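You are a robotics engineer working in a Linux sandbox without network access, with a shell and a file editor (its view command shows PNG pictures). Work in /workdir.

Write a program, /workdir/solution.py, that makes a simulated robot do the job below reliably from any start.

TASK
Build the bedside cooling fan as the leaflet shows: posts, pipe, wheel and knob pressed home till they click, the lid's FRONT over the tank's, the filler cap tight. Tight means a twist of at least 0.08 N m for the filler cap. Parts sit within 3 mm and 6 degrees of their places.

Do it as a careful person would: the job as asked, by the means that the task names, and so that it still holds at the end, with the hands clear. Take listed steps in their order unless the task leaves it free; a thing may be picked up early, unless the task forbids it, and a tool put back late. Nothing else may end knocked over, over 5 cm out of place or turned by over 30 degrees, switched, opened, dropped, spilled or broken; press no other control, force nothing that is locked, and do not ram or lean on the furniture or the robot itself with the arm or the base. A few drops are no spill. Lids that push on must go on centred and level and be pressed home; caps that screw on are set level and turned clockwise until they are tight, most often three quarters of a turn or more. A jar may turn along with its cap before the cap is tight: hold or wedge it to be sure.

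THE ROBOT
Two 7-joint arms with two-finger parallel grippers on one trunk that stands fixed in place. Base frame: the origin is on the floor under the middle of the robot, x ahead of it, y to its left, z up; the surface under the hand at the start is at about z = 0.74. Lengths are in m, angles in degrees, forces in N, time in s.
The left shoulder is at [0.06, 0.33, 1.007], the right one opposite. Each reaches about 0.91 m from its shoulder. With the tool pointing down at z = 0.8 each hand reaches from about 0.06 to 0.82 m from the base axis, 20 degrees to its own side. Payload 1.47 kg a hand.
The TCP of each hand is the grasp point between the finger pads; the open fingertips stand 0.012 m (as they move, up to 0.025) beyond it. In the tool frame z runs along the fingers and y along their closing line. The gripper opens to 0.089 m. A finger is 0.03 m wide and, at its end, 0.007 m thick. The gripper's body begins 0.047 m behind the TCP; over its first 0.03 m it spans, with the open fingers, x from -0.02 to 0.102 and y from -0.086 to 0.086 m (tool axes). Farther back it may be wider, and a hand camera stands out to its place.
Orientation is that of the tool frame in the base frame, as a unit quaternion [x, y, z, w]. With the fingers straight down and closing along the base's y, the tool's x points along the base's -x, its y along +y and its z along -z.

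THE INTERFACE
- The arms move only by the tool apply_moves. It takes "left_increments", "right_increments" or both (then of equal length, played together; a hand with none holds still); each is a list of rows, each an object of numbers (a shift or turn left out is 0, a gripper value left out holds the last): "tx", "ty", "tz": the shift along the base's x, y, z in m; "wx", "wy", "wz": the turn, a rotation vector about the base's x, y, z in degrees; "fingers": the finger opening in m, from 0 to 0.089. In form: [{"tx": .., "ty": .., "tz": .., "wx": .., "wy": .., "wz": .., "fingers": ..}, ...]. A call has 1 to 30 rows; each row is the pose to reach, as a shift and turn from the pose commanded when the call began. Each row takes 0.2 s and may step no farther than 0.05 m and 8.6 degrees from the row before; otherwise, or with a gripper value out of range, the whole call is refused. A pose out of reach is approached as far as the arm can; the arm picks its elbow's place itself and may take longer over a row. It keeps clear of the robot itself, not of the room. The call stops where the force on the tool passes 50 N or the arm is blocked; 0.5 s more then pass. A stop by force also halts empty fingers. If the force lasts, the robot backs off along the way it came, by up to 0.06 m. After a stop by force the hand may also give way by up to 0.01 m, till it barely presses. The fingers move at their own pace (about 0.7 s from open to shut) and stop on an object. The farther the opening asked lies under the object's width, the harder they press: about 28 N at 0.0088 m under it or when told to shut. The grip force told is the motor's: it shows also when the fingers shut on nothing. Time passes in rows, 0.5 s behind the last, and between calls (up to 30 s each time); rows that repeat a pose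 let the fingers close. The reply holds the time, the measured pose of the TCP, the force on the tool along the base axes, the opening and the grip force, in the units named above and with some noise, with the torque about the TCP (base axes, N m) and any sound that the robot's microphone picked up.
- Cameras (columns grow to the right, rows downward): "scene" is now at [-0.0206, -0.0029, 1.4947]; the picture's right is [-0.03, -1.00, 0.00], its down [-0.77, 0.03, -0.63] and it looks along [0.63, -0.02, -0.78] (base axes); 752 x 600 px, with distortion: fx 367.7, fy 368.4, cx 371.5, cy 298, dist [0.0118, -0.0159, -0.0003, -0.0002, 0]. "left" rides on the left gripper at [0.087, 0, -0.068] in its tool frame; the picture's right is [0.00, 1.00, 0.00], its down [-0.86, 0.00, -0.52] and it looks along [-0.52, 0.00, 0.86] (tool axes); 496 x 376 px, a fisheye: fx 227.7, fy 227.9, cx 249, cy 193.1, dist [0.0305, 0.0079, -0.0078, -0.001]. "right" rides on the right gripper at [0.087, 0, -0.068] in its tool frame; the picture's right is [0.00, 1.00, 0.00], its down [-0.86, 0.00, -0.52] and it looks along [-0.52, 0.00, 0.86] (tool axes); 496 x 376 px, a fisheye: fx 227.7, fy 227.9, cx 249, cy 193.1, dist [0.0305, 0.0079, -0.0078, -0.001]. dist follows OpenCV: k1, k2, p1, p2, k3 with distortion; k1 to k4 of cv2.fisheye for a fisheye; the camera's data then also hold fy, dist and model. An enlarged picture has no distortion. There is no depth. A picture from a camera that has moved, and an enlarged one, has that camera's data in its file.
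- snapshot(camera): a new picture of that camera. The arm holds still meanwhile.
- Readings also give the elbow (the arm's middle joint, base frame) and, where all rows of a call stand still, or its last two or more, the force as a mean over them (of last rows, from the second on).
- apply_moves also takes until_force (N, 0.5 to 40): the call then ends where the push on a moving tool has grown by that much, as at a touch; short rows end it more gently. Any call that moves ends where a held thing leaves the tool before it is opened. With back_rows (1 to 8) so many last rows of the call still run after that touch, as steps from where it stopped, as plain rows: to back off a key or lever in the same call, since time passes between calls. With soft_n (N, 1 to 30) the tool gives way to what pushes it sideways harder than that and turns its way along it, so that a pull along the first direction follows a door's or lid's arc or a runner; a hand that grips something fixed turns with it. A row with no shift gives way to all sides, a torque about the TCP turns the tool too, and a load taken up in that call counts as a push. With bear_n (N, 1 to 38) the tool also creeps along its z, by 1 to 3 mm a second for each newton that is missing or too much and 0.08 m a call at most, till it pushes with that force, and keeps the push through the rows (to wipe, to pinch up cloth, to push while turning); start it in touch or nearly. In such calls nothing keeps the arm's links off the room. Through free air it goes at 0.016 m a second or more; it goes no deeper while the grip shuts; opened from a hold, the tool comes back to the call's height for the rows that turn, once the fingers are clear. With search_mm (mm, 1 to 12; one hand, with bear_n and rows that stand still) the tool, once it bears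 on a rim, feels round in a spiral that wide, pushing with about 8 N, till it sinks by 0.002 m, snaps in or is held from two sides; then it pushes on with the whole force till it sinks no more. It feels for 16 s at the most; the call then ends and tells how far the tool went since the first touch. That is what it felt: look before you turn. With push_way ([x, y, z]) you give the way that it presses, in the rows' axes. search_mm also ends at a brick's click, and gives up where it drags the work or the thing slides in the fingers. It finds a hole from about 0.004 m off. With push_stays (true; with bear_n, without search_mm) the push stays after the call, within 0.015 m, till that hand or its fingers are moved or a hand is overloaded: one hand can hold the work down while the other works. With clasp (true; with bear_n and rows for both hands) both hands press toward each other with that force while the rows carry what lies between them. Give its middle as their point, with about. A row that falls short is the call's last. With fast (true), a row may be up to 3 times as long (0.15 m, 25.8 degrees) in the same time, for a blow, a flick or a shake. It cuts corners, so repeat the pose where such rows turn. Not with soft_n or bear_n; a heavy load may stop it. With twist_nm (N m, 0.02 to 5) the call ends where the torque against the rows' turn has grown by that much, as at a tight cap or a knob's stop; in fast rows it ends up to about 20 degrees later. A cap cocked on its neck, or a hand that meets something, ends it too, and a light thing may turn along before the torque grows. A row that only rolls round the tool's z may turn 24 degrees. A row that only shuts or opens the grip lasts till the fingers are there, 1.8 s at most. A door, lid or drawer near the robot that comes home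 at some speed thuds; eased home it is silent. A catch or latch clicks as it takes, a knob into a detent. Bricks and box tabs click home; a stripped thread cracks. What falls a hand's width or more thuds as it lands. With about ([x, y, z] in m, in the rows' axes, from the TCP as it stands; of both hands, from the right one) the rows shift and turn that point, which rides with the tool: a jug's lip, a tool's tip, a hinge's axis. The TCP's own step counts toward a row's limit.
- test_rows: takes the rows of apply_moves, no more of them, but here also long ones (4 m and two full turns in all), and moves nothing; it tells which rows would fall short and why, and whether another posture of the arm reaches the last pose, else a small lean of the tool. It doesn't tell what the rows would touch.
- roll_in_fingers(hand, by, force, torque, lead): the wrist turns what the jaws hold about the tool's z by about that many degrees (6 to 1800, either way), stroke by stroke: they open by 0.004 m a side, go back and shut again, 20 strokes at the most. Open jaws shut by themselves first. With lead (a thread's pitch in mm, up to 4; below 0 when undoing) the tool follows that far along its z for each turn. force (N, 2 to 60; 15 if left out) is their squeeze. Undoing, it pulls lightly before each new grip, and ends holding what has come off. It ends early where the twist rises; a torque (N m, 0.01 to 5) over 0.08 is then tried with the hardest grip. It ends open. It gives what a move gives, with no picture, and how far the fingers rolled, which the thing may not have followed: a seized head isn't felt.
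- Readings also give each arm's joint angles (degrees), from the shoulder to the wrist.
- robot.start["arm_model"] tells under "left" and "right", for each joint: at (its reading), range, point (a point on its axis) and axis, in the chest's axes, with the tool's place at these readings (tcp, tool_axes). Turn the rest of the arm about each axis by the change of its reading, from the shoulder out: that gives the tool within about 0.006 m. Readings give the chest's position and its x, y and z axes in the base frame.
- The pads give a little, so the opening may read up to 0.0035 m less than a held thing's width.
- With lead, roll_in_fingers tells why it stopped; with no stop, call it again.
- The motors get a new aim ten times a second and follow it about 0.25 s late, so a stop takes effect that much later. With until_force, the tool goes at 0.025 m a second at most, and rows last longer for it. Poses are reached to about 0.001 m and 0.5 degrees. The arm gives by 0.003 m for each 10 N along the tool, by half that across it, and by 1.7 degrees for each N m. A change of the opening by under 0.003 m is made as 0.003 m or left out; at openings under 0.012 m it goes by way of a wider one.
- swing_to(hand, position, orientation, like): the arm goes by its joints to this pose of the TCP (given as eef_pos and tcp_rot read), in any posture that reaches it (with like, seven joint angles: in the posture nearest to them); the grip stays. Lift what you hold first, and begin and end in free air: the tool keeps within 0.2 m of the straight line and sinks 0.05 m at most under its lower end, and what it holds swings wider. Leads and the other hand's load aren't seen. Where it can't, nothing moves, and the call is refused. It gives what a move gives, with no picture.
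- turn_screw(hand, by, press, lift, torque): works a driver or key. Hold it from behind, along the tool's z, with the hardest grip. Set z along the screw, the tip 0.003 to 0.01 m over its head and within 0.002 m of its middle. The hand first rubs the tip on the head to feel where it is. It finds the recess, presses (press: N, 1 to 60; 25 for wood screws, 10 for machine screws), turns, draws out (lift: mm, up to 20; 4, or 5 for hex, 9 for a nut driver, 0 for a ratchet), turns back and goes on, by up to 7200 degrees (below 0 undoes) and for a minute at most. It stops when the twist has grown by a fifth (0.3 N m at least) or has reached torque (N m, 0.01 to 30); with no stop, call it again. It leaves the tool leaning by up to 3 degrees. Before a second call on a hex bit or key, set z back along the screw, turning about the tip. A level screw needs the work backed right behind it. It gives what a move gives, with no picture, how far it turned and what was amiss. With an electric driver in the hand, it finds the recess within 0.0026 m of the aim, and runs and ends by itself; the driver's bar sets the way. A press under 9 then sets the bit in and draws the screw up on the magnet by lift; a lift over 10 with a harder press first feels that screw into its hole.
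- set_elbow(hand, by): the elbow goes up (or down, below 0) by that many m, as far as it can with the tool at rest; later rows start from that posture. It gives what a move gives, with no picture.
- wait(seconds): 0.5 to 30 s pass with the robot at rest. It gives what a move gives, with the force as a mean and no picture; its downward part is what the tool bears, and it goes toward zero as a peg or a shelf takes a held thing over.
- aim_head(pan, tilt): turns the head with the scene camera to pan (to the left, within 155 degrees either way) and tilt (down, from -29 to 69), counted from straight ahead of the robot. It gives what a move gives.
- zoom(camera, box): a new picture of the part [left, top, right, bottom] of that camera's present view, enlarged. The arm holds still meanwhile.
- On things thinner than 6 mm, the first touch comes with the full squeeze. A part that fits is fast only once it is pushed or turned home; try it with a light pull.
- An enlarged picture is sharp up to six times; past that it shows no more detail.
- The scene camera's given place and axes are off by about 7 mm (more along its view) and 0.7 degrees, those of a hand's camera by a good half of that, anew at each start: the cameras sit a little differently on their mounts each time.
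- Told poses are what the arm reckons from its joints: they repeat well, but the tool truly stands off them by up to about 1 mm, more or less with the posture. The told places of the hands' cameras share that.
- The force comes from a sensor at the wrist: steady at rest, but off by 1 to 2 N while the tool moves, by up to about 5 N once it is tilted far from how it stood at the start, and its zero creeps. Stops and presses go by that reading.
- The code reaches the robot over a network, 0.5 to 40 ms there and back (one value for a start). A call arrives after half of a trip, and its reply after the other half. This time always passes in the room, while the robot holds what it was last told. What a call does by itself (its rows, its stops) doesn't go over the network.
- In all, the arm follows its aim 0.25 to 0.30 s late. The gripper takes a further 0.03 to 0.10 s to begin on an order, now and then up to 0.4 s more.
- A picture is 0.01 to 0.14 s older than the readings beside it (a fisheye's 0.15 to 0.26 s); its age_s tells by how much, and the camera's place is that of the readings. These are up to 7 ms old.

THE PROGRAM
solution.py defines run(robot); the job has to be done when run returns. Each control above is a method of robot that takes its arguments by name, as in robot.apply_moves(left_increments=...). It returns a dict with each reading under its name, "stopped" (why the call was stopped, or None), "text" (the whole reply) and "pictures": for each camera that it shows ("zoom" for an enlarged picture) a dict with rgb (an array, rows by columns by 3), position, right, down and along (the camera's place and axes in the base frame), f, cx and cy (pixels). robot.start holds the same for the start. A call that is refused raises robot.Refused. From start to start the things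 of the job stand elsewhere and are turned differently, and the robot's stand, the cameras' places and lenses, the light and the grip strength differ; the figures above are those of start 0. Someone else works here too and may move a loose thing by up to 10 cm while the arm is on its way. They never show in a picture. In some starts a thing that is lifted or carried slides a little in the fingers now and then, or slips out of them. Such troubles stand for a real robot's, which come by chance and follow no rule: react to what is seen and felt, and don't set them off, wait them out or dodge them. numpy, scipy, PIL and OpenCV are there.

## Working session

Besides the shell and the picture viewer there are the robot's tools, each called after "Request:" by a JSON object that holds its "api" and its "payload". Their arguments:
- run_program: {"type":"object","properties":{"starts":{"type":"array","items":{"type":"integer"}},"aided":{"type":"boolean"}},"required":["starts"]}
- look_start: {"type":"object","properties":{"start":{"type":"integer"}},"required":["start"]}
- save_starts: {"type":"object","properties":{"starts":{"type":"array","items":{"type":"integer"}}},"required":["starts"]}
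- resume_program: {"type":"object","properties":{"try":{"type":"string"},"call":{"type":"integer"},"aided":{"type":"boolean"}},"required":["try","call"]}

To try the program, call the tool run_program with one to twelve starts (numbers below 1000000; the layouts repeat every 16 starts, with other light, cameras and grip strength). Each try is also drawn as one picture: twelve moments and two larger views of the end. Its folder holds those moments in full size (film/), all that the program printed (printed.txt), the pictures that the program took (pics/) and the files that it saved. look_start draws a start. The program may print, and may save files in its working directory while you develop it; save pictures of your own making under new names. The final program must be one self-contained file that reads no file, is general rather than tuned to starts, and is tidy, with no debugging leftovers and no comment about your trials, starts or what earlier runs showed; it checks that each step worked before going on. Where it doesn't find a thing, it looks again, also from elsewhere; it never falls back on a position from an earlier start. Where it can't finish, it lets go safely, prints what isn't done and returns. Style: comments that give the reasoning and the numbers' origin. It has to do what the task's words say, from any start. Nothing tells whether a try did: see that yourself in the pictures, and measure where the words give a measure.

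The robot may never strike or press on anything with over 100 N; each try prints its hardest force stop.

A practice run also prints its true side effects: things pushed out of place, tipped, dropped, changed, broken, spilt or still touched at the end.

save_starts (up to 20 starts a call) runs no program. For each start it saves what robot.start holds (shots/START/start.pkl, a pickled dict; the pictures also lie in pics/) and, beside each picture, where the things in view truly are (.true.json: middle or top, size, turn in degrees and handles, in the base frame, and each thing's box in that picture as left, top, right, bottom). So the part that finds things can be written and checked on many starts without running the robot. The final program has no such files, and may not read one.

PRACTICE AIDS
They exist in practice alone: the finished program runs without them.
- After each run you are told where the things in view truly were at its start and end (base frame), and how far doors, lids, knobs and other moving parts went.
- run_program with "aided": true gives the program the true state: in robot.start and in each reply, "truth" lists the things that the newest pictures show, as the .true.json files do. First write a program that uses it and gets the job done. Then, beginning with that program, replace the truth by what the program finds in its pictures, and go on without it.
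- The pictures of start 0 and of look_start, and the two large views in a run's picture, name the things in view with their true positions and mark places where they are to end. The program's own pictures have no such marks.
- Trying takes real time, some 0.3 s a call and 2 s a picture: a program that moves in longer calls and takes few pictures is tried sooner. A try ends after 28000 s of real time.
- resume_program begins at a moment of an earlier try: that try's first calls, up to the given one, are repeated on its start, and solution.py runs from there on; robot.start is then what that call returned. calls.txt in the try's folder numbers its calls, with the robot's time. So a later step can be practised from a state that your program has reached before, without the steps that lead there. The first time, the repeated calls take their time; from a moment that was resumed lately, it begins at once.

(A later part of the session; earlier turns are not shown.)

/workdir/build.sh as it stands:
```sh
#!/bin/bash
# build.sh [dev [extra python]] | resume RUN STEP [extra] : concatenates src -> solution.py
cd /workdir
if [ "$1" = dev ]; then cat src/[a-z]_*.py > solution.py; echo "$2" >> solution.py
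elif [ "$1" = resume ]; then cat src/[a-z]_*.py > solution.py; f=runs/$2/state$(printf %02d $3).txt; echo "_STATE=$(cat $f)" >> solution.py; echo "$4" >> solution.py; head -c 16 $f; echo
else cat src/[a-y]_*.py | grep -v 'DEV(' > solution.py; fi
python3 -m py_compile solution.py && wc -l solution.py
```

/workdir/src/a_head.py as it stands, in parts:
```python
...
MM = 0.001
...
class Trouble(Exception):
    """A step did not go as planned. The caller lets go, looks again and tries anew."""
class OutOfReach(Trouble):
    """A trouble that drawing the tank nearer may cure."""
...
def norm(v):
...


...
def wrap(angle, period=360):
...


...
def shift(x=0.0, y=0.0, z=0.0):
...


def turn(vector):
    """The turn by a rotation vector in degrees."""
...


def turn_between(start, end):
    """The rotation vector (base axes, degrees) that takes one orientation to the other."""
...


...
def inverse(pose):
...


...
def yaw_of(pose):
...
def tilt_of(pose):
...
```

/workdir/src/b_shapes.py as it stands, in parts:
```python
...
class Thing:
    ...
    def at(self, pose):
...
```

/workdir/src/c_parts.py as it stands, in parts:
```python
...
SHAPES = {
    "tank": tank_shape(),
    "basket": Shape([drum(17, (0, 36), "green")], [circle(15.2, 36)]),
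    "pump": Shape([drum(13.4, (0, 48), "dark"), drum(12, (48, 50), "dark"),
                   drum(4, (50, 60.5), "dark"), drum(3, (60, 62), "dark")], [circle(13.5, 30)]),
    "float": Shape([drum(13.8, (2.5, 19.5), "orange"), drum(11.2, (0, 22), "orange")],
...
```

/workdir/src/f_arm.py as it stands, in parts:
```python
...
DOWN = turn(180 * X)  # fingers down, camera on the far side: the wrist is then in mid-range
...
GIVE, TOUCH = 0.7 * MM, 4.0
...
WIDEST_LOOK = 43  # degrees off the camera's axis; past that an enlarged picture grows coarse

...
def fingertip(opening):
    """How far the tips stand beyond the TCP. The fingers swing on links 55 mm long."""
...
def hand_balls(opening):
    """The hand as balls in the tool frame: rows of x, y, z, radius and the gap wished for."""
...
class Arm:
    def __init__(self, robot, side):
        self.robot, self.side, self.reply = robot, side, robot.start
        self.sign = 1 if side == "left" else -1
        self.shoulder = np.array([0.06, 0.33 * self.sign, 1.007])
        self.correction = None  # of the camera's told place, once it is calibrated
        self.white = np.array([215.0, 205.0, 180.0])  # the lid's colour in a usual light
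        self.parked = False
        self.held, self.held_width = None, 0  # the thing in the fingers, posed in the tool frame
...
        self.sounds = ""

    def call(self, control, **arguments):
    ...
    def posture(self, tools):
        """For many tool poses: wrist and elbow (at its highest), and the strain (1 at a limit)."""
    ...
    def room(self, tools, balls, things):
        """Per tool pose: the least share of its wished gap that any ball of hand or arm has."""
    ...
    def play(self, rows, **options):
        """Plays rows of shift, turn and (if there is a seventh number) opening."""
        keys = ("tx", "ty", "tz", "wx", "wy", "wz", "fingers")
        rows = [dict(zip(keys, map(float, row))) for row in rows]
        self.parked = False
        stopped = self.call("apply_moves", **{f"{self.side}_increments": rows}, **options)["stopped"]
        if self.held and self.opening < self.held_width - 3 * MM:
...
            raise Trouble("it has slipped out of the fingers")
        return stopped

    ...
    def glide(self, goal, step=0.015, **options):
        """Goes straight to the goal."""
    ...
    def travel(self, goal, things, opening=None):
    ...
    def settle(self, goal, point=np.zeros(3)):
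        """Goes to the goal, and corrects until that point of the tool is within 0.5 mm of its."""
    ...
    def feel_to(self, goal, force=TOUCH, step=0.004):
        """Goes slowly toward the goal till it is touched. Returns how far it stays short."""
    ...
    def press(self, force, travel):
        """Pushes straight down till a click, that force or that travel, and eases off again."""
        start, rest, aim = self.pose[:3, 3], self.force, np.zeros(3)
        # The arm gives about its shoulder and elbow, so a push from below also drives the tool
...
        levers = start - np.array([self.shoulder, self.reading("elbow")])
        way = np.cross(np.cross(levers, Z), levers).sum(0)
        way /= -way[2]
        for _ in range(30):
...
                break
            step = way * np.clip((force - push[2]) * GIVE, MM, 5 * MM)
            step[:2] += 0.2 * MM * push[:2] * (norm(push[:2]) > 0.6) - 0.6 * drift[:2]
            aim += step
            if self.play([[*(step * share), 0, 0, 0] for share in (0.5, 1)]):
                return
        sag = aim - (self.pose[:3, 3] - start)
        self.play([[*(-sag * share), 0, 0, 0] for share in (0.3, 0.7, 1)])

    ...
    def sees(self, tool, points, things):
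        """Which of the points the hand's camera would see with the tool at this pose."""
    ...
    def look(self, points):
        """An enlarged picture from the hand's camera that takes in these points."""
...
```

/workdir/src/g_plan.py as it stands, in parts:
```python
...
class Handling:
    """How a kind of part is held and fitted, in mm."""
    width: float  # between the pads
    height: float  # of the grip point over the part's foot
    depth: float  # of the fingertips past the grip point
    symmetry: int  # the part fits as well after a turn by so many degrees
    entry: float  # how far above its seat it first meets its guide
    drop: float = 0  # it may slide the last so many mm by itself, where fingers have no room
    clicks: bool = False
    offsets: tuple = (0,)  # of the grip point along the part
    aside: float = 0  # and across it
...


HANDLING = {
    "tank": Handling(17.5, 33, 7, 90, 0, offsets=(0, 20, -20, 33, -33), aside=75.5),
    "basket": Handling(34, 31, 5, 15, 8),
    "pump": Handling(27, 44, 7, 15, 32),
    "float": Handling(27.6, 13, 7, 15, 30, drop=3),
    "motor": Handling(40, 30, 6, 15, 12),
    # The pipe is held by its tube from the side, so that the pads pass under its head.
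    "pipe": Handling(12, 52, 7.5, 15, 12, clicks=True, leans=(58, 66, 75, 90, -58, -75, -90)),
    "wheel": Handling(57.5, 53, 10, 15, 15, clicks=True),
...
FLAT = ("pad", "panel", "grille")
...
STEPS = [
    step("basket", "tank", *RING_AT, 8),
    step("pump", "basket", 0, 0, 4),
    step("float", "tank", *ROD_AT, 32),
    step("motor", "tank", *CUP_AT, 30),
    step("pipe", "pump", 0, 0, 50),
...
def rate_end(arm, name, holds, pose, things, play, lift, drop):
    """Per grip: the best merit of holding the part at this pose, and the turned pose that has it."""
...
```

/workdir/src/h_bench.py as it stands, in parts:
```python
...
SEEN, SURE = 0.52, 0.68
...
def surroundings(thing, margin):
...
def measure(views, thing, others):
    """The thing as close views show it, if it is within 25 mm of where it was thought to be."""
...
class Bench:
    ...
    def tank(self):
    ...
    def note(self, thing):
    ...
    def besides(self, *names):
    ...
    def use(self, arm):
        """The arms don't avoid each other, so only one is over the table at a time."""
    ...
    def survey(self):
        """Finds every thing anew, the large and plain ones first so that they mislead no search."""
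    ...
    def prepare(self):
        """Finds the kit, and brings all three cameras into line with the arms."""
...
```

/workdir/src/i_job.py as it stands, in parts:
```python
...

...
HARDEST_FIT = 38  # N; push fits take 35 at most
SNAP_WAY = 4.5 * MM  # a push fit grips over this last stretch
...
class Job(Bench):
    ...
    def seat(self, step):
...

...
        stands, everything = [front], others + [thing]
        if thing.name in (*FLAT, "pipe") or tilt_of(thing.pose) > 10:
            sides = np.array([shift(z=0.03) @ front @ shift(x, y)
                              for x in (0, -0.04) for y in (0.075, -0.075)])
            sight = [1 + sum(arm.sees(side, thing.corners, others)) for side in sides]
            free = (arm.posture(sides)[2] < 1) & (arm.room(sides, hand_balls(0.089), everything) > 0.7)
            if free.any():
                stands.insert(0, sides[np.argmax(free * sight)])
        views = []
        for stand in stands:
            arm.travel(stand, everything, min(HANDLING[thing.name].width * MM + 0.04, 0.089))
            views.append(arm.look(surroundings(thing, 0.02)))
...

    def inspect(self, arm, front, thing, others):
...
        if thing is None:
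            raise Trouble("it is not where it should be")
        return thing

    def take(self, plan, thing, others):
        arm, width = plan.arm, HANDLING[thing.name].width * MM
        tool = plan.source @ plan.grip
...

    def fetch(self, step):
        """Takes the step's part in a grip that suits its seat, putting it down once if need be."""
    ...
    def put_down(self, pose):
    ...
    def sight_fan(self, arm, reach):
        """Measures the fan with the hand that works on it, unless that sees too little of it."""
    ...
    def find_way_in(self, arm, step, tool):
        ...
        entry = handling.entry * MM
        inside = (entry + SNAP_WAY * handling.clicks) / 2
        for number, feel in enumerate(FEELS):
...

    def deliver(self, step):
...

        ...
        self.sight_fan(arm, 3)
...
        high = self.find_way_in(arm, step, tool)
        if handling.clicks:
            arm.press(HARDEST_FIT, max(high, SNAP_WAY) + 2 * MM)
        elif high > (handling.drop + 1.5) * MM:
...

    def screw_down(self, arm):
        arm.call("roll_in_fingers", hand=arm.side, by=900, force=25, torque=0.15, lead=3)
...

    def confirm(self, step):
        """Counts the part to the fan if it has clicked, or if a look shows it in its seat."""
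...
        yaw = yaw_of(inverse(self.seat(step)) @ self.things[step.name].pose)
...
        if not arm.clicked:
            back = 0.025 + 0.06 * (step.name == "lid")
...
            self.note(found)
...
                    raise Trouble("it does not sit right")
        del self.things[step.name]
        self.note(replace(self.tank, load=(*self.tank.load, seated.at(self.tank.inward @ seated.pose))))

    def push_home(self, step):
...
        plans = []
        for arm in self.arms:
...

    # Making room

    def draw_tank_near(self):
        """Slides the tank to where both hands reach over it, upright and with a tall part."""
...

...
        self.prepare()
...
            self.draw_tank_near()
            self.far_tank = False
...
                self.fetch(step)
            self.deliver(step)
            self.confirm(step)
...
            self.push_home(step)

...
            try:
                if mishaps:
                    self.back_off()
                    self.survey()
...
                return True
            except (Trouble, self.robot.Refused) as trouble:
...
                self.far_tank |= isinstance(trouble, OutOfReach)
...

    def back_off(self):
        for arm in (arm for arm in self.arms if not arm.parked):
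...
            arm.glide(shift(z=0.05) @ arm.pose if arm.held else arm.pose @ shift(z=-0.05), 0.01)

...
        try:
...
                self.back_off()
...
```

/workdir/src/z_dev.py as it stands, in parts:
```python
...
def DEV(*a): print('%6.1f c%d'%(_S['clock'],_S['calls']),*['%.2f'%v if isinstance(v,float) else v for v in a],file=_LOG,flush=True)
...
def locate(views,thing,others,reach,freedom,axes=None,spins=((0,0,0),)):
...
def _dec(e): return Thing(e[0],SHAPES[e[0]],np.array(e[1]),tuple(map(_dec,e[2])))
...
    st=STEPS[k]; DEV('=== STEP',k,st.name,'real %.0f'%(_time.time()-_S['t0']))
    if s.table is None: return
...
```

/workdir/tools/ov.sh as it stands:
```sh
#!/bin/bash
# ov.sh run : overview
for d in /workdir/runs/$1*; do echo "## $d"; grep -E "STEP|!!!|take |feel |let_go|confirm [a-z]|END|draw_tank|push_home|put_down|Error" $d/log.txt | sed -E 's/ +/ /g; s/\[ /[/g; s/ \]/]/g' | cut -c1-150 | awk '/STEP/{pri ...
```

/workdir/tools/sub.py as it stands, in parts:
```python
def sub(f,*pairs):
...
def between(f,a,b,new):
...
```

```bash
cd /workdir
cat > /tmp/p.py <<'E'
import sys; sys.path.insert(0,'tools')
from sub import *
sub('f_arm.py','''        # outward. Aiming back along that line, and away from what side force is left, keeps
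        # the push straight.''','''        # outward. Aiming back along that line, away from what side force is left and against
        # any drift keeps the push straight.''',
'''            push = self.force - rest
            if self.clicked or push[2] > force - 1 or start[2] - self.pose[2, 3] > travel:''',
'''            push, drift = self.force - rest, self.pose[:3, 3] - start
            if self.clicked or push[2] > force - 1 or -drift[2] > travel:''',
'''(norm(push[:2]) > 0.6)
''','''(norm(push[:2]) > 0.6) - 0.6 * drift[:2]
''',
'''        self.held, self.held_width = None, 0  # the thing in the fingers, posed in the tool frame
''','''        self.held, self.held_width = None, 0  # the thing in the fingers, posed in the tool frame
        self.lost = None  # a thing that has slipped out, posed where it did
''',
'''            raise Trouble("it has slipped out of the fingers")''','''            self.lost, self.held = self.held.at(self.pose @ self.held.pose), None
            raise Trouble("it has slipped out of the fingers")''',
'''WIDEST_LOOK =''','''PALM = 0.047  # behind the TCP
WIDEST_LOOK =''')
sub('g_plan.py','''    pusher: float = None  # for parts that click: the opening with which the tips cover its top
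''','''    clicks: bool = False
''','pusher=0','clicks=True','pusher=43','clicks=True')
between('i_job.py','    def inspect(','    def take(','''    def look_at(self, arm, front, thing, others):
        """Views of the part from this pose. Flat and lying ones need a second view from aside."""
        stands, everything = [front], others + [thing]
        if thing.name in (*FLAT, "pipe") or tilt_of(thing.pose) > 10:
            sides = np.array([shift(z=0.03) @ front @ shift(x, y)
                              for x in (0, -0.04) for y in (0.075, -0.075)])
            sight = [1 + sum(arm.sees(side, thing.corners, others)) for side in sides]
            free = (arm.posture(sides)[2] < 1) & (arm.room(sides, hand_balls(0.089), everything) > 0.7)
            if free.any():
                stands.insert(0, sides[np.argmax(free * sight)])
        views = []
        for stand in stands:
            arm.travel(stand, everything, min(HANDLING[thing.name].width * MM + 0.04, 0.089))
            views.append(arm.look(surroundings(thing, 0.02)))
        return views

    def inspect(self, arm, front, thing, others):
        thing = measure(self.look_at(arm, front, thing, others), thing, others)
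        if thing is None:
            raise Trouble("it is not where it should be")
        return thing

''')
sub('i_job.py','(handling.pusher is not None)) / 2','handling.clicks) / 2',
'''        arm.sounds = ""
''','''        for each in self.arms:
            each.sounds = ""
''',
'''        if handling.pusher is not None:
''','''        if handling.clicks:
''',
'''        if handling.pusher is not None and not arm.clicked:
            self.push_home(step)
''','')
between('i_job.py','    def push_home(','    # Making room','''    def screw_down(self, arm):
        arm.call("roll_in_fingers", hand=arm.side, by=900, force=25, torque=0.15, lead=3)
        DEV(arm.reply["text"][:700])

    def confirm(self, step):
        """Counts the part to the fan if it has clicked, or if a look shows it in its seat."""
        arm, others, flat = self.plan.arm, self.besides(step.name), step.name in FLAT
        yaw = yaw_of(inverse(self.seat(step)) @ self.things[step.name].pose)
        yaw -= wrap(yaw, HANDLING[step.name].symmetry)
        seated = self.things[step.name].at(self.seat(step) @ turn(yaw * Z))
        if not arm.clicked:
            back = 0.025 + 0.06 * (step.name == "lid")
            views = self.look_at(arm, arm.pose @ shift(z=-back), seated, others)
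            # A flat part's guide hides its ends, but also leaves it no play that way.
            found, likeness = locate(views, seated, others, (0, 5, 12) if flat else (6, 6, 6),
                                     (0.3 if flat else 2, 2, 3, 2, 2, 2),
                                     seated.pose @ shift(*seated.shape.middle))
            self.note(found)
            DEV("confirm", step.name, likeness, (found.middle - seated.middle) @ seated.pose[:3, :3] / MM, turn_between(seated.pose, found.pose) @ seated.pose[:3, :3], arm.sounds)
            if likeness < SEEN or norm(found.middle - seated.middle) > 3.5 * MM or tilt_of(found.pose) > 5:
                if step.name in ("lid", "knob", "cap"): print("DEV( would fail", step.name)
                else:  # DEV(
                    raise Trouble("it does not sit right")
        del self.things[step.name]
        self.note(replace(self.tank, load=(*self.tank.load, seated.at(self.tank.inward @ seated.pose))))

    def push_home(self, step):
        """Presses on the top of the part that was fitted last: a stiff fit slides in the pads."""
        top = shift(z=SHAPES[step.name].height) @ DOWN
        if step.name == "wheel":  # its top is a narrow ring, so the palm has to press
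            opening, rise, holds = 0.076, 0.08, [top @ shift(z=PALM)]
        else:  # leaning fingertips press with their corners, 12 mm from their middle
            opening, rise = 0, 0.02
            holds = [top @ turn(lean * Y) @ shift(0.012 * (lean > 0), 0, -fingertip(0))
                     for lean in range(0, 31, 5)]
        others = self.besides("tank") + [replace(self.tank, load=self.tank.load[:-1])]
        plans = []
        for arm in self.arms:
            merits, poses = rate_end(arm, step.name, np.array(holds), self.seat(step), others,
                                     opening - HANDLING[step.name].width * MM, rise, 0)
            plans += [(merit - k / 4 + 0.2 * (not arm.parked), arm, self.tank.inward @ pose @ hold)
                      for k, (merit, pose, hold) in enumerate(zip(merits, poses, holds))]
        merit, arm, tool = max(plans, key=lambda plan: plan[0])
        DEV("push_home", arm.side, merit)
        if np.isinf(merit):
            raise OutOfReach("its top cannot be reached")
        self.use(arm).travel(shift(z=rise + 0.015) @ self.tank.pose @ tool, self.besides(), opening)
        self.sight_fan(arm, 6)
        arm.settle(shift(z=rise) @ self.tank.pose @ tool)
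        short = arm.feel_to(shift(z=-5 * MM) @ self.tank.pose @ tool, step=0.002)
        DEV("push_home high", short / MM - 5)
        if not MM < short < 9 * MM + SNAP_WAY:
            raise Trouble("its top is not where it should be")
        arm.press(HARDEST_FIT + 4, 0.01)
        arm.glide(shift(z=rise + 0.015) @ self.tank.pose @ tool, 0.01)
        if not arm.clicked:
            raise Trouble("it did not click")

''')
between('i_job.py','    def carry_out(',None,'''    def attempt(self, number):
        """Takes a step on from where it stands."""
        step, in_hand = STEPS[number], any(arm.held for arm in self.arms)
        self.prepare()
        if self.far_tank and not in_hand:
            self.draw_tank_near()
            self.far_tank = False
        if len(self.tank.load) == number:
            if not in_hand:
                self.fetch(step)
            self.deliver(step)
            self.confirm(step)
        if HANDLING[step.name].clicks and not any(arm.clicked for arm in self.arms):
            self.push_home(step)

    def carry_out(self, number):
        """Does one step, with a fresh look and a new try after each mishap. Returns if it worked."""
        for mishaps in range(TRIES):
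            try:
                if mishaps:
                    self.back_off()
                    self.survey()
                self.attempt(number)
                return True
            except (Trouble, self.robot.Refused) as trouble:
                print(f"{STEPS[number].name}: {trouble}")
                self.far_tank |= isinstance(trouble, OutOfReach)
        return False

    def back_off(self):
        for arm in (arm for arm in self.arms if not arm.parked):
            if arm.lost:
                self.note(arm.lost.at(self.plan.source))
                arm.lost = None
            arm.glide(shift(z=0.05) @ arm.pose if arm.held else arm.pose @ shift(z=-0.05), 0.01)

    def withdraw(self):
        """Puts back what a hand still holds, and takes both hands away."""
        try:
            if any(arm.held for arm in self.arms):
                self.back_off()
                self.put_down(self.plan.source)
            self.use(None)
        except (Trouble, self.robot.Refused) as trouble:
            print("The hands could not be put away:", trouble)


def run(robot):
    job = Job(robot)
    for number, step in enumerate(STEPS):
        if number < len(job.things["tank"].load if job.things else ()): continue  # DEV(
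        # The small parts that stood before the tank are gone by the time the tall ones are due.
        job.far_tank = step.name == "pad" and STEPS[number - 1].name != "pad"
        if not job.carry_out(number):
            print("Not done:", ", ".join(step.name for step in STEPS[number:]))
            break
    else:
        print("The fan is built.")
    job.withdraw()
''')
sub('i_job.py','HARDEST_FIT = 38','TRIES = 6  # for each step\nHARDEST_FIT = 38')
sub('z_dev.py',"def _mark(s,st):\n    k=next(i for i,x in enumerate(STEPS) if x is st);","def _mark(s,k):\n    st=STEPS[k];")
E
python3 /tmp/p.py && sed -i 's/|draw_tank|/|draw_tank|push_home|/' tools/ov.sh && ./build.sh dev
```

```text
1848 solution.py
```

Request:
{"api": "run_program", "payload": {"starts": [19,23,30,28,21,18], "aided": true}}

```text
start 19: the program ran to its end; ended at 1269 s after 751 calls; force stops 0; side effects: none; picture: runs/016_start19/film.png
truly, at the start (base frame, m): fan tank middle [0.566, 0.118, 0.771], turned 179.0 degrees; pump basket middle [0.521, 0.272, 0.758], turned 5.0 degrees; water pump middle [0.441, -0.094, 0.771], turned -125.0 degrees; level float middle [0.51, -0.069, 0.751], turned -123.0 degrees; fan motor middle [0.499, -0.377, 0.767], turned -117.0 degrees; straw pad middle [0.586, 0.543, 0.815], turned -13.0 degrees; straw pad middle [0.576, 0.498, 0.815], turned -13.0 degrees; straw pad middle [0.565, 0.454, 0.815], turned -13.0 degrees; louvred side panel middle [0.708, 0.361, 0.805], turned -8.0 degrees; louvred side panel middle [0.703, 0.319, 0.805], turned -8.0 degrees; louvred side panel middle [0.698, 0.285, 0.805], turned -8.0 degrees; front grille middle [0.693, 0.248, 0.805], turned -8.0 degrees; fan lid middle [0.649, -0.239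, 0.762], turned -94.0 degrees; sprinkler pipe middle [0.462, 0.25, 0.753], turned 55.0 degrees; blower wheel middle [0.71, -0.018, 0.771], turned -50.0 degrees; corner post middle [0.45, 0.48, 0.817], turned -90.0 degrees
truly, at the end (base frame, m): fan tank middle [0.493, 0.052, 0.771], turned 178.0 degrees; pump basket middle [0.516, 0.027, 0.766], turned -42.0 degrees; water pump middle [0.515, 0.028, 0.783], turned -112.0 degrees; level float middle [0.467, 0.027, 0.783], turned -107.0 degrees; fan motor middle [0.494, 0.079, 0.796], turned -28.0 degrees; straw pad middle [0.491, -0.006, 0.817], turned -2.0 degrees; straw pad middle [0.436, 0.054, 0.817], turned -93.0 degrees; straw pad middle [0.55, 0.05, 0.817], turned -92.0 degrees; louvred side panel middle [0.492, -0.02, 0.839], turned -2.0 degrees; louvred side panel middle [0.421, 0.055, 0.839], turned -92.0 degrees; louvred side panel middle [0.565, 0.049, 0.839], turned -92.0 degrees; front grille middle [0.495, 0.124, 0.839], turned -2.0 degrees; fan lid middle [0.493, 0.052, 0.914], turned 178.0 degrees; sprinkler pipe middle [0.515, 0.028, 0.848], turned -151.0 degrees; blower wheel middle [0.494, 0.079, 0.842], turned -3.0 degrees; corner post middle [0.567, 0.122, 0.831], turned 178.0 degrees
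The fan is built.

start 23: the program ran to its end; ended at 641 s after 242 calls; force stops 0; side effects: none; picture: runs/016_start23/film.png
truly, at the start (base frame, m): fan tank middle [0.64, -0.015, 0.771], turned -81.0 degrees; pump basket middle [0.501, 0.024, 0.758], turned 166.0 degrees; water pump middle [0.467, -0.087, 0.771], turned -151.0 degrees; level float middle [0.536, -0.524, 0.751], turned 33.0 degrees; fan motor middle [0.581, -0.156, 0.767], turned -66.0 degrees; straw pad middle [0.598, 0.467, 0.815], turned -14.0 degrees; straw pad middle [0.587, 0.422, 0.815], turned -14.0 degrees; straw pad middle [0.576, 0.378, 0.815], turned -14.0 degrees; louvred side panel middle [0.661, 0.282, 0.805], turned -3.0 degrees; louvred side panel middle [0.658, 0.239, 0.805], turned -3.0 degrees; louvred side panel middle [0.657, 0.206, 0.805], turned -3.0 degrees; front grille middle [0.655, 0.168, 0.805], turned -3.0 degrees; fan lid middle [0.72, -0.341, 0.762], turned -93.0 degrees; sprinkler pipe middle [0.449, 0.172, 0.752], turned -43.0 degrees; blower wheel middle [0.67, -0.173, 0.771], turned -148.0 degrees; corner post middle [0.436, 0.384, 0.817], turned -91.0 degrees
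truly, at the end (base frame, m): fan tank middle [0.483, 0.026, 0.771], turned -80.0 degrees; pump basket middle [0.504, 0.053, 0.766], turned 146.0 degrees; water pump middle [0.504, 0.053, 0.783], turned -126.0 degrees; level float middle [0.514, 0.005, 0.783], turned 75.0 degrees; fan motor middle [0.457, 0.021, 0.797], turned -9.0 degrees; straw pad middle [0.598, 0.467, 0.815], turned -14.0 degrees; straw pad middle [0.587, 0.422, 0.815], turned -14.0 degrees; straw pad middle [0.576, 0.378, 0.815], turned -14.0 degrees; louvred side panel middle [0.661, 0.282, 0.805], turned -3.0 degrees; louvred side panel middle [0.658, 0.239, 0.805], turned -3.0 degrees; louvred side panel middle [0.657, 0.206, 0.805], turned -3.0 degrees; front grille middle [0.655, 0.168, 0.805], turned -3.0 degrees; fan lid middle [0.72, -0.341, 0.762], turned -93.0 degrees; sprinkler pipe middle [0.449, 0.172, 0.752], turned -43.0 degrees; blower wheel middle [0.67, -0.173, 0.771], turned -148.0 degrees; corner post middle [0.436, 0.384, 0.817], turned -91.0 degrees
float: the fingers missed it
pipe: no grip suits both its place and its seat
pipe: no grip suits both its place and its seat
pipe: no grip suits both its place and its seat
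pipe: no grip suits both its place and its seat
pipe: no grip suits both its place and its seat
pipe: no grip suits both its place and its seat
Not done: pipe, wheel, pad, pad, pad, post, post, post, post, panel, panel, panel, grille, lid, knob, cap

start 30: the program ran to its end; ended at 1408 s after 831 calls; force stops 0; side effects: none; picture: runs/016_start30/film.png
truly, at the start (base frame, m): fan tank middle [0.706, -0.003, 0.771], turned -89.0 degrees; pump basket middle [0.562, -0.065, 0.758], turned 148.0 degrees; water pump middle [0.588, -0.389, 0.771], turned 9.0 degrees; level float middle [0.575, 0.084, 0.751], turned 90.0 degrees; fan motor middle [0.847, -0.01, 0.767], turned -84.0 degrees; straw pad middle [0.725, 0.429, 0.815], turned -17.0 degrees; straw pad middle [0.711, 0.385, 0.815], turned -17.0 degrees; straw pad middle [0.698, 0.341, 0.815], turned -17.0 degrees; louvred side panel middle [0.694, 0.256, 0.805], turned 6.0 degrees; louvred side panel middle [0.699, 0.214, 0.805], turned 6.0 degrees; louvred side panel middle [0.703, 0.18, 0.805], turned 6.0 degrees; front grille middle [0.707, 0.143, 0.805], turned 6.0 degrees; fan lid middle [0.73, -0.355, 0.762], turned 105.0 degrees; sprinkler pipe middle [0.538, 0.146, 0.75], turned 177.0 degrees; blower wheel middle [0.773, -0.146, 0.771], turned -62.0 degrees; corner post middle [0.546, 0.418, 0.817], turned -90.0 degrees
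truly, at the end (base frame, m): fan tank middle [0.579, 0.019, 0.771], turned -88.0 degrees; pump basket middle [0.602, 0.044, 0.766], turned -165.0 degrees; water pump middle [0.602, 0.044, 0.783], turned 85.0 degrees; level float middle [0.607, -0.006, 0.783], turned 106.0 degrees; fan motor middle [0.553, 0.017, 0.796], turned -57.0 degrees; straw pad middle [0.637, 0.021, 0.817], turned -88.0 degrees; straw pad middle [0.582, -0.039, 0.817], turned 2.0 degrees; straw pad middle [0.577, 0.076, 0.817], turned 3.0 degrees; louvred side panel middle [0.652, 0.022, 0.839], turned -88.0 degrees; louvred side panel middle [0.581, -0.054, 0.839], turned 2.0 degrees; louvred side panel middle [0.577, 0.091, 0.839], turned 2.0 degrees; front grille middle [0.507, 0.016, 0.839], turned -89.0 degrees; fan lid middle [0.58, 0.004, 0.918], turned -88.0 degrees; sprinkler pipe middle [0.602, 0.044, 0.848], turned -127.0 degrees; blower wheel middle [0.553, 0.017, 0.842], turned -48.0 degrees; corner post middle [0.505, 0.088, 0.831], turned -88.0 degrees
pump: it does not sit right
DEV( would fail cap
The fan is built.

start 28: the program ran to its end; ended at 1254 s after 751 calls; force stops 0; side effects: none; picture: runs/016_start28/film.png
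truly, at the start (base frame, m): fan tank middle [0.594, 0.104, 0.771], turned -104.0 degrees; pump basket middle [0.445, -0.081, 0.758], turned -180.0 degrees; water pump middle [0.511, -0.162, 0.771], turned 30.0 degrees; level float middle [0.526, -0.458, 0.751], turned 109.0 degrees; fan motor middle [0.41, 0.227, 0.767], turned 40.0 degrees; straw pad middle [0.631, 0.53, 0.815], turned 6.0 degrees; straw pad middle [0.636, 0.485, 0.815], turned 6.0 degrees; straw pad middle [0.64, 0.439, 0.815], turned 6.0 degrees; louvred side panel middle [0.672, 0.359, 0.805], turned 8.0 degrees; louvred side panel middle [0.678, 0.317, 0.805], turned 8.0 degrees; louvred side panel middle [0.682, 0.283, 0.805], turned 8.0 degrees; front grille middle [0.687, 0.246, 0.805], turned 8.0 degrees; fan lid middle [0.638, -0.252, 0.762], turned -92.0 degrees; sprinkler pipe middle [0.516, 0.264, 0.791], turned -90.0 degrees; blower wheel middle [0.647, -0.081, 0.771], turned -90.0 degrees; corner post middle [0.516, 0.464, 0.817], turned -90.0 degrees
truly, at the end (base frame, m): fan tank middle [0.513, 0.061, 0.771], turned -96.0 degrees; pump basket middle [0.54, 0.082, 0.766], turned -141.0 degrees; water pump middle [0.539, 0.082, 0.783], turned 69.0 degrees; level float middle [0.537, 0.033, 0.783], turned 163.0 degrees; fan motor middle [0.487, 0.064, 0.796], turned 92.0 degrees; straw pad middle [0.519, 0.117, 0.817], turned -6.0 degrees; straw pad middle [0.507, 0.004, 0.817], turned -6.0 degrees; straw pad middle [0.571, 0.054, 0.817], turned -96.0 degrees; louvred side panel middle [0.585, 0.053, 0.839], turned -96.0 degrees; louvred side panel middle [0.506, -0.011, 0.839], turned -6.0 degrees; louvred side panel middle [0.522, 0.132, 0.839], turned -6.0 degrees;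 front grille middle [0.442, 0.069, 0.839], turned -96.0 degrees; fan lid middle [0.513, 0.061, 0.914], turned -96.0 degrees; sprinkler pipe middle [0.539, 0.082, 0.848], turned -110.0 degrees; blower wheel middle [0.487, 0.064, 0.842], turned -82.0 degrees; corner post middle [0.449, 0.14, 0.831], turned -96.0 degrees
The fan is built.

start 21: the program ran to its end; ended at 439 s after 190 calls; force stops 0; side effects: none; picture: runs/016_start21/film.png
truly, at the start (base frame, m): fan tank middle [0.575, -0.065, 0.771], turned -90.0 degrees; pump basket middle [0.436, 0.003, 0.758], turned 4.0 degrees; water pump middle [0.472, -0.234, 0.771], turned 106.0 degrees; level float middle [0.425, -0.125, 0.751], turned 17.0 degrees; fan motor middle [0.756, -0.135, 0.767], turned 8.0 degrees; straw pad middle [0.556, 0.385, 0.815], turned 10.0 degrees; straw pad middle [0.564, 0.34, 0.815], turned 10.0 degrees; straw pad middle [0.571, 0.294, 0.815], turned 10.0 degrees; louvred side panel middle [0.628, 0.196, 0.805], turned -29.0 degrees; louvred side panel middle [0.607, 0.159, 0.805], turned -29.0 degrees; louvred side panel middle [0.591, 0.129, 0.805], turned -29.0 degrees; front grille middle [0.573, 0.096, 0.805], turned -29.0 degrees; fan lid middle [0.644, -0.381, 0.762], turned -115.0 degrees; sprinkler pipe middle [0.427, 0.076, 0.75], turned -93.0 degrees; blower wheel middle [0.687, -0.211, 0.771], turned -75.0 degrees; corner post middle [0.436, 0.367, 0.817], turned -84.0 degrees
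truly, at the end (base frame, m): fan tank middle [0.521, -0.039, 0.771], turned -120.0 degrees; pump basket middle [0.554, -0.03, 0.766], turned -41.0 degrees; water pump middle [0.554, -0.03, 0.783], turned 90.0 degrees; level float middle [0.53, -0.074, 0.783], turned -12.0 degrees; fan motor middle [0.72, -0.101, 0.76], turned 48.0 degrees; straw pad middle [0.556, 0.385, 0.815], turned 10.0 degrees; straw pad middle [0.564, 0.34, 0.815], turned 10.0 degrees; straw pad middle [0.571, 0.294, 0.815], turned 10.0 degrees; louvred side panel middle [0.628, 0.196, 0.805], turned -29.0 degrees; louvred side panel middle [0.607, 0.159, 0.805], turned -29.0 degrees; louvred side panel middle [0.591, 0.129, 0.805], turned -29.0 degrees; front grille middle [0.573, 0.096, 0.805], turned -29.0 degrees; fan lid middle [0.644, -0.381, 0.762], turned -115.0 degrees; sprinkler pipe middle [0.427, 0.076, 0.75], turned -93.0 degrees; blower wheel middle [0.687, -0.211, 0.771], turned -75.0 degrees; corner post middle [0.436, 0.367, 0.817], turned -84.0 degrees
motor: it has slipped out of the fingers
motor: no grip suits both its place and its seat
motor: no grip suits both its place and its seat
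motor: no grip suits both its place and its seat
motor: no grip suits both its place and its seat
motor: no grip suits both its place and its seat
Not done: motor, pipe, wheel, pad, pad, pad, post, post, post, post, panel, panel, panel, grille, lid, knob, cap

start 18: the program ran to its end; ended at 1358 s after 822 calls; force stops 0; side effects: none; picture: runs/016_start18/film.png
truly, at the start (base frame, m): fan tank middle [0.703, 0.095, 0.771], turned -83.0 degrees; pump basket middle [0.503, -0.078, 0.758], turned 56.0 degrees; water pump middle [0.558, 0.046, 0.771], turned 14.0 degrees; level float middle [0.527, 0.152, 0.751], turned 14.0 degrees; fan motor middle [0.569, -0.061, 0.767], turned 169.0 degrees; straw pad middle [0.735, 0.501, 0.815], turned -29.0 degrees; straw pad middle [0.712, 0.461, 0.815], turned -29.0 degrees; straw pad middle [0.69, 0.421, 0.815], turned -29.0 degrees; louvred side panel middle [0.682, 0.339, 0.805], turned -2.0 degrees; louvred side panel middle [0.681, 0.297, 0.805], turned -2.0 degrees; louvred side panel middle [0.68, 0.263, 0.805], turned -2.0 degrees; front grille middle [0.679, 0.225, 0.805], turned -2.0 degrees; fan lid middle [0.633, -0.267, 0.762], turned -88.0 degrees; sprinkler pipe middle [0.523, 0.242, 0.791], turned -76.0 degrees; blower wheel middle [0.72, -0.092, 0.771], turned 56.0 degrees; corner post middle [0.474, 0.436, 0.817], turned -76.0 degrees
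truly, at the end (base frame, m): fan tank middle [0.533, 0.055, 0.771], turned -84.0 degrees; pump basket middle [0.554, 0.081, 0.766], turned 92.0 degrees; water pump middle [0.554, 0.081, 0.783], turned 20.0 degrees; level float middle [0.562, 0.032, 0.783], turned -39.0 degrees; fan motor middle [0.506, 0.053, 0.796], turned 177.0 degrees; straw pad middle [0.59, 0.06, 0.817], turned -84.0 degrees; straw pad middle [0.539, -0.003, 0.817], turned 6.0 degrees; straw pad middle [0.526, 0.112, 0.817], turned 7.0 degrees; louvred side panel middle [0.541, -0.017, 0.839], turned 6.0 degrees; louvred side panel middle [0.524, 0.127, 0.839], turned 6.0 degrees; front grille middle [0.461, 0.046, 0.839], turned -84.0 degrees; fan lid middle [0.533, 0.054, 0.914], turned -84.0 degrees; sprinkler pipe middle [0.554, 0.081, 0.848], turned -174.0 degrees; blower wheel middle [0.506, 0.053, 0.842], turned 52.0 degrees; corner post middle [0.453, 0.119, 0.831], turned -84.0 degrees; corner post middle [0.469, -0.025, 0.831], turned -84.0 degrees
grille: it does not sit right
The fan is built.
```

```bash
cd /workdir
cat > tools/ov.sh <<'E'
#!/bin/bash
# ov.sh run [from_step [to_step]] : overview
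for d in /workdir/runs/$1*; do echo "## $d"; grep -E "STEP|!!!|take |feel |let_go|confirm [a-z]|END|draw_tank|push_home|put_down|Error" $d/log.txt | sed -E 's/ +/ /g; s/\[ /[/g; s/ \]/]/g' | cut -c1-150 | awk -v a=${2:-0} -v b=${3:-99} '/STEP/{s=$5+0; if(s>=a&&s<=b)printf "\n"} {if(s>=a&&s<=b)printf "%s | ", $0}' | sed -E 's/\| +[0-9.]+ c/| c/g; s/foot in seat //g; s/=== STEP//g'; echo; done
E
for s in 19 28 18 30; do tools/ov.sh 016_start$s 16; done; grep -h push_home runs/016*/log.txt; tools/ov.sh 016_start30 1 1; tools/ov.sh 016_start21 3
```

```text
## /workdir/runs/016_start19

1005.0 c620  16 grille real 1264 | c626 take grille left merit 1.94 lean 0.00 [0. 0. 127.67] | c648 feel 0 [-0. 0. -0.] high -1.21 | c648 let_go grille [-0.02 0.23 -1.21]  | c656 confirm grille 0.6764823 [0. 0.26 0.43] [0.05 -0.21 -0.2]  | 
1063.5 c656  17 lid real 1323 | c661 take lid right merit 1.96 lean 0.00 [-0. -0. 50.56] | c679 feel 0 [0. 0. 0.] high -0.08 | c679 let_go lid [0.16 0.36 -0.07]  | c684 confirm lid 0.7107086 [0.16 0.09 0.58] [0.36 0.69 0.1]  | 
1112.3 c684  18 knob real 1364 | c687 take knob right merit 2.00 lean 0.00 [0. 0. 30.03] | c710 feel 0 [0. 0. 0.] high 2.37 | c715 let_go knob [1.36 1.26 0.77] snap | 
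1159.6 c717  19 cap real 1420 | c720 take cap right merit 2.00 lean 0.00 [0. 0. 29.6] | c742 feel 0 [0. 0. 0.] high 0.64 | c743 let_go cap [-0.09 -1.72 -3.57]  | c748 confirm cap 0.77206844 [1.29 -0.24 -2.22] [0.4 -0.15 0.]  | c751 END real 1552 | 
## /workdir/runs/016_start28

 993.4 c623  16 grille real 1261 | c629 take grille left merit 1.96 lean 0.00 [0. 0. 127.67] | c652 feel 0 [0. -0. 0.] high 0.74 | c652 let_go grille [-1.09 0.28 0.74]  | c660 confirm grille 0.6444632 [-0. 0.58 -3.31] [-0.6 0.42 0.22]  | 
1051.3 c660  17 lid real 1322 | c666 take lid right merit 1.95 lean 0.00 [-0. -0. 50.56] | c683 feel 0 [0. 0. 0.] high -0.40 | c683 let_go lid [0.34 -0.28 -0.4]  | c688 confirm lid 0.8443283 [-0.36 0.47 1.02] [0.66 0.35 -0.06]  | 
1097.4 c688  18 knob real 1360 | c692 take knob right merit 1.93 lean 0.00 [0. 0. 30.03] | c712 feel 0 [0. 0. 0.] high 3.95 | c716 let_go knob [-0.4 -0.22 2.85] snap | 
1148.2 c718  19 cap real 1415 | c721 take cap right merit 1.98 lean 0.00 [0. 0. 29.6] | c742 feel 0 [0. 0. 0.] high 1.11 | c743 let_go cap [-0.51 0.64 -2.59]  | c748 confirm cap 0.77822626 [1.82 -0.53 -1.78] [0.02 0.04 -0.]  | c751 END real 1545 | 
## /workdir/runs/016_start18

1001.8 c620  16 grille real 1291 | c626 take grille left merit 1.97 lean 0.00 [0. 0. 127.67] | c652 feel 0 [0. 0. 0.] high 0.38 | c652 let_go grille [0.35 0.05 0.38]  | c660 confirm grille 0.5757379 [-0. 1.05 -4.08] [-1.04 0.87 1.12]  | c660 !!! TROUBLE it does not sit right | c674 take grille left merit 1.97 lean 0.00 [0. 0. 127.67] | c698 feel 0 [0. 0. 0.] high 47.24 | c709 feel 1 [0.53 1.26 -0.] high 67.10 | c720 feel 2 [0.27 0.03 -0.] high -0.30 | c720 let_go grille [0.54 -0.53 -0.29]  | c728 confirm grille 0.574036 [-0. -0.02 -0.73] [0.05 0.21 -0.47]  | 
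1173.0 c728  17 lid real 1501 | c734 take lid right merit 1.91 lean 0.00 [-0. -0. 50.56] | c752 feel 0 [0. 0. 0.] high -0.11 | c752 let_go lid [-0.24 -0.12 -0.11]  | c757 confirm lid 0.8273971 [-0.37 0.01 0.86] [0.48 0.43 0.06]  | 
1221.0 c757  18 knob real 1539 | c760 take knob right merit 2.00 lean 0.00 [0. 0. 30.03] | c786 feel 0 [0. 0. 0.] high 2.92 | c790 let_go knob [-0.15 -0.97 1.52] snap | 
1268.5 c792  19 cap real 1598 | c795 take cap right merit 1.92 lean 5.00 [-1.8 0. 30.57] | c813 feel 0 [0. 0. 0.] high 1.07 | c814 let_go cap [0.84 -0.74 8.97]  | c819 confirm cap 0.776766 [1.63 -1.74 -1.67] [0.24 -0.03 0.]  | c822 END real 1714 | 
## /workdir/runs/016_start30

1165.1 c699  16 grille real 1434 | c705 take grille left merit 1.87 lean 5.00 [-1.54 0. 128.65] | c728 feel 0 [0. 0. 0.] high -0.61 | c728 let_go grille [0.56 -0.68 -0.6]  | c736 confirm grille 0.6471082 [-0. 0.3 -2.77] [-0.26 0.39 -0.1]  | 
1223.1 c736  17 lid real 1498 | c742 take lid right merit 1.83 lean 10.00 [2.63 -0. 52.42] | c765 feel 0 [0. 0. 0.] high 0.12 | c765 let_go lid [0.05 0.88 0.12]  | c770 confirm lid 0.7624002 [0.12 0.61 0.75] [0.61 0.01 0.07]  | 
1277.1 c770  18 knob real 1545 | c773 take knob right merit 2.00 lean 0.00 [0. 0. 30.03] | c795 feel 0 [0. 0. 0.] high 2.36 | c799 let_go knob [0.04 -1.12 1.06] snap | 
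1320.7 c801  19 cap real 1602 | c804 take cap right merit 1.89 lean 10.00 [-3.77 0. 31.35] | c823 feel 0 [0. 0. 0.] high 0.12 | c824 let_go cap [6.94 -3.23 10.2]  | c829 confirm cap 0.45842838 [-2.32 -3.57 0.06] [0.38 -0.15 -0.02]  | c831 END real 1707 | 
 402.6 c240 push_home right 0.81
 420.5 c247 push_home high 1.66
## /workdir/runs/016_start30

 157.9 c76  1 pump real 238 | c79 take pump right merit 1.67 lean 20.00 [-7.53 0. 64.69] | c101 feel 0 [0. 0. 0.] high 0.09 | c101 let_go pump [0.81 0.14 0.04]  | c106 confirm pump 0.7954946 [1.71 -0.94 3.2] [-1.17 -0.31 -0.01]  | c106 !!! TROUBLE it does not sit right | c117 take pump left merit 1.76 lean 20.00 [-7.53 0. 64.69] | c139 feel 0 [0. 0. 0.] high 0.30 | c139 let_go pump [-0. 0.38 0.33]  | c144 confirm pump 0.7703433 [-1.02 -0.37 -0.77] [0.01 -0.36 -0.]  | 
## /workdir/runs/016_start21

 231.9 c132  3 motor real 311 | c135 take motor right merit 1.81 lean 15.00 [-5.46 0. 50.38] | c141 !!! TROUBLE it has slipped out of the fingers | c148 !!! TROUBLE no grip suits both its place and its seat | c151 draw_tank_near | c158 take tank right merit 0.61 lean 0.00 [75.5 -0. 51.1] | c164 let_go tank  | c172 !!! TROUBLE no grip suits both its place and its seat | c175 draw_tank_near | c178 !!! TROUBLE no grip suits both its place and its seat | c181 draw_tank_near | c184 !!! TROUBLE no grip suits both its place and its seat | c187 draw_tank_near | c190 !!! TROUBLE no grip suits both its place and its seat | c190 END real 855 | 
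```

View /workdir/runs/016_start30/film.png

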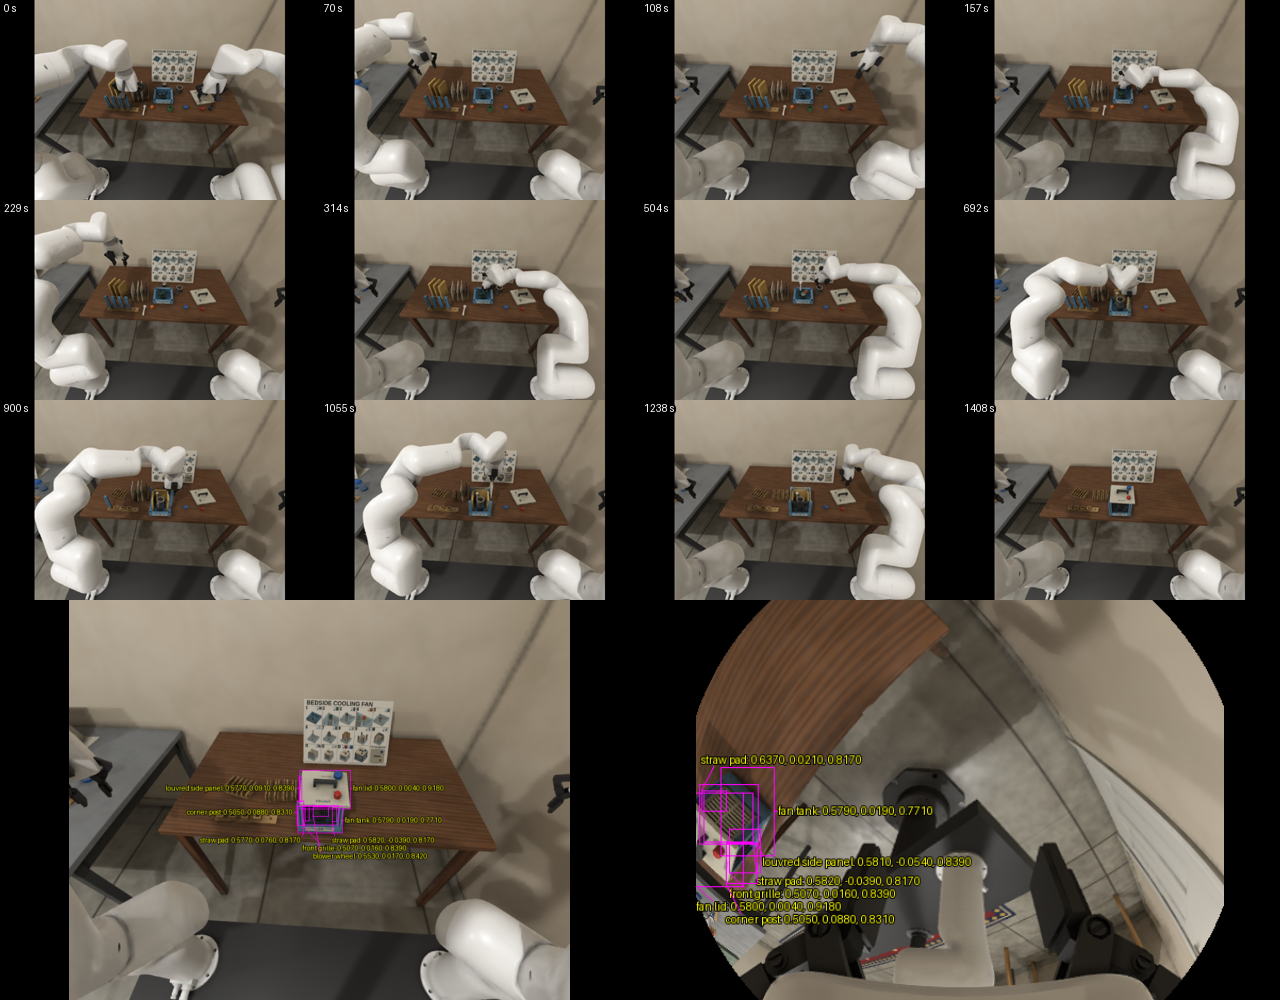

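```bash
cd /workdir && for s in 19 28 18 30; do echo "## $s"; grep -B3 -A12 '\. roll_' runs/016_start$s/log.txt | grep -v 'truth \[' | cut -c1-330 | sed -E 's/ +/ /g' | grep -vE '^(left_|clock)' | head -12; done
```

```text
## 19
1192.4 c741 . apply r 11 u [441.6 -1.4 939.2] F [0.3, 1.1, 0.6] T [-0.2, 0.06, 0.0] w 33.20 J [ 21 9 21 112 -4 60 0] in row 10 (right hand): TOUCH 
1193.7 c742 . apply r 5 u [441.6 -1.4 939.2] F [0.3, 1.2, 0.4] T [-0.2, 0.04, 0.0] w 33.20 J [ 21 9 21 112 -4 60 0] in row 4 (right hand): TOUCH 
1193.7 c742 feel 0 [0. 0. 0.] high 0.64
1255.2 c743 . roll_ r 0 [441.7 0.1 935. ] F [0.1, 0.8, -0.2] T [-0.14, 0.04, 0.0] w 49.60 J [ 19 10 24 111 -4 61 -40] t at the wrist rose to the torque asked for {'fingers rolled': 722.0, 'strokes': 7}
1255.2 c743 clock: 1255.2
right_eef_pos: [0.4417, 0.0001, 0.935]
right_tcp_rot: [0.74, 0.672, -0.009, 0.0]
## 28
1179.6 c741 . apply r 11 u [560.6 5.1 939.5] F [1.3, -0.4, -0.3] T [0.01, 0.03, -0.01] w 33.10 J [23 28 14 85 -7 68 -1] in row 10 (right hand): TOUCH 
1180.9 c742 . apply r 5 u [560.6 5. 939.5] F [1.2, -0.3, -0.3] T [0.01, -0.01, 0.0] w 33.10 J [23 28 14 85 -7 68 -1] in row 4 (right hand): TOUCH 
1180.9 c742 feel 0 [0. 0. 0.] high 1.11
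1240.3 c743 . roll_ r 0 [560.7 5.3 935.8] F [0.6, -0.5, -0.5] T [0.08, 0.08, 0.01] w 49.70 J [23 28 13 86 -6 67 4] t at the wrist rose to the torque asked for {'fingers rolled': 713.0, 'strokes': 7}
1240.3 c743 clock: 1240.3
right_eef_pos: [0.5607, 0.0053, 0.9358]
right_tcp_rot: [0.959, 0.285, 0.001, -0.004]
## 18
1299.0 c812 . apply r 11 u [589.6 9.4 940.3] F [1.2, -0.6, 0.5] T [0.2, 0.08, 0.04] w 33.20 J [ 12 31 28 84 -15 64 5] in row 9 (right hand): TOUCH 
1300.3 c813 . apply r 5 u [589.6 9.4 940.3] F [1.1, -0.7, 0.4] T [0.18, 0.07, 0.04] w 33.20 J [ 12 31 28 84 -15 64 5] in row 4 (right hand): TOUCH 
1300.3 c813 feel 0 [0. 0. 0.] high 1.07
1344.7 c814 . roll_ r 0 [588.4 8.9 948.2] F [0.5, -0.8, 0.0] T [0.08, 0.09, 0.03] w 0.00 J [ 16 30 22 83 -12 65 -16] shut on nothing {'fingers rolled': 520.0, 'strokes': 4}
1344.7 c814 clock: 1344.7
right_eef_pos: [0.5884, 0.0089, 0.9482]
right_tcp_rot: [0.883, 0.468, 0.041, -0.007]
## 30
1350.5 c822 . apply r 10 u [631.4 -31.3 940.9] F [0.2, 0.0, 0.7] T [-0.04, 0.01, 0.01] w 32.80 J [ -7 36 46 85 -29 61 12] in row 10 (right hand): TOUCH 
1351.8 c823 . apply r 5 u [631.4 -31.3 940.9] F [0.2, -0.2, 0.8] T [-0.01, 0.01, 0.01] w 32.80 J [ -7 36 46 85 -29 61 12] in row 4 (right hand): TOUCH 
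1351.8 c823 feel 0 [0. 0. 0.] high 0.12
1394.9 c824 . roll_ r 0 [628.3 -38.7 951. ] F [-0.2, 0.0, 0.6] T [0.0, 0.05, -0.01] w 0.00 J [ 8 28 24 87 -14 58 24] shut on nothing {'fingers rolled': 434.0, 'strokes': 4}
1394.9 c824 clock: 1394.9
right_eef_pos: [0.6283, -0.0387, 0.951]
right_tcp_rot: [0.992, 0.095, 0.078, -0.031]
```

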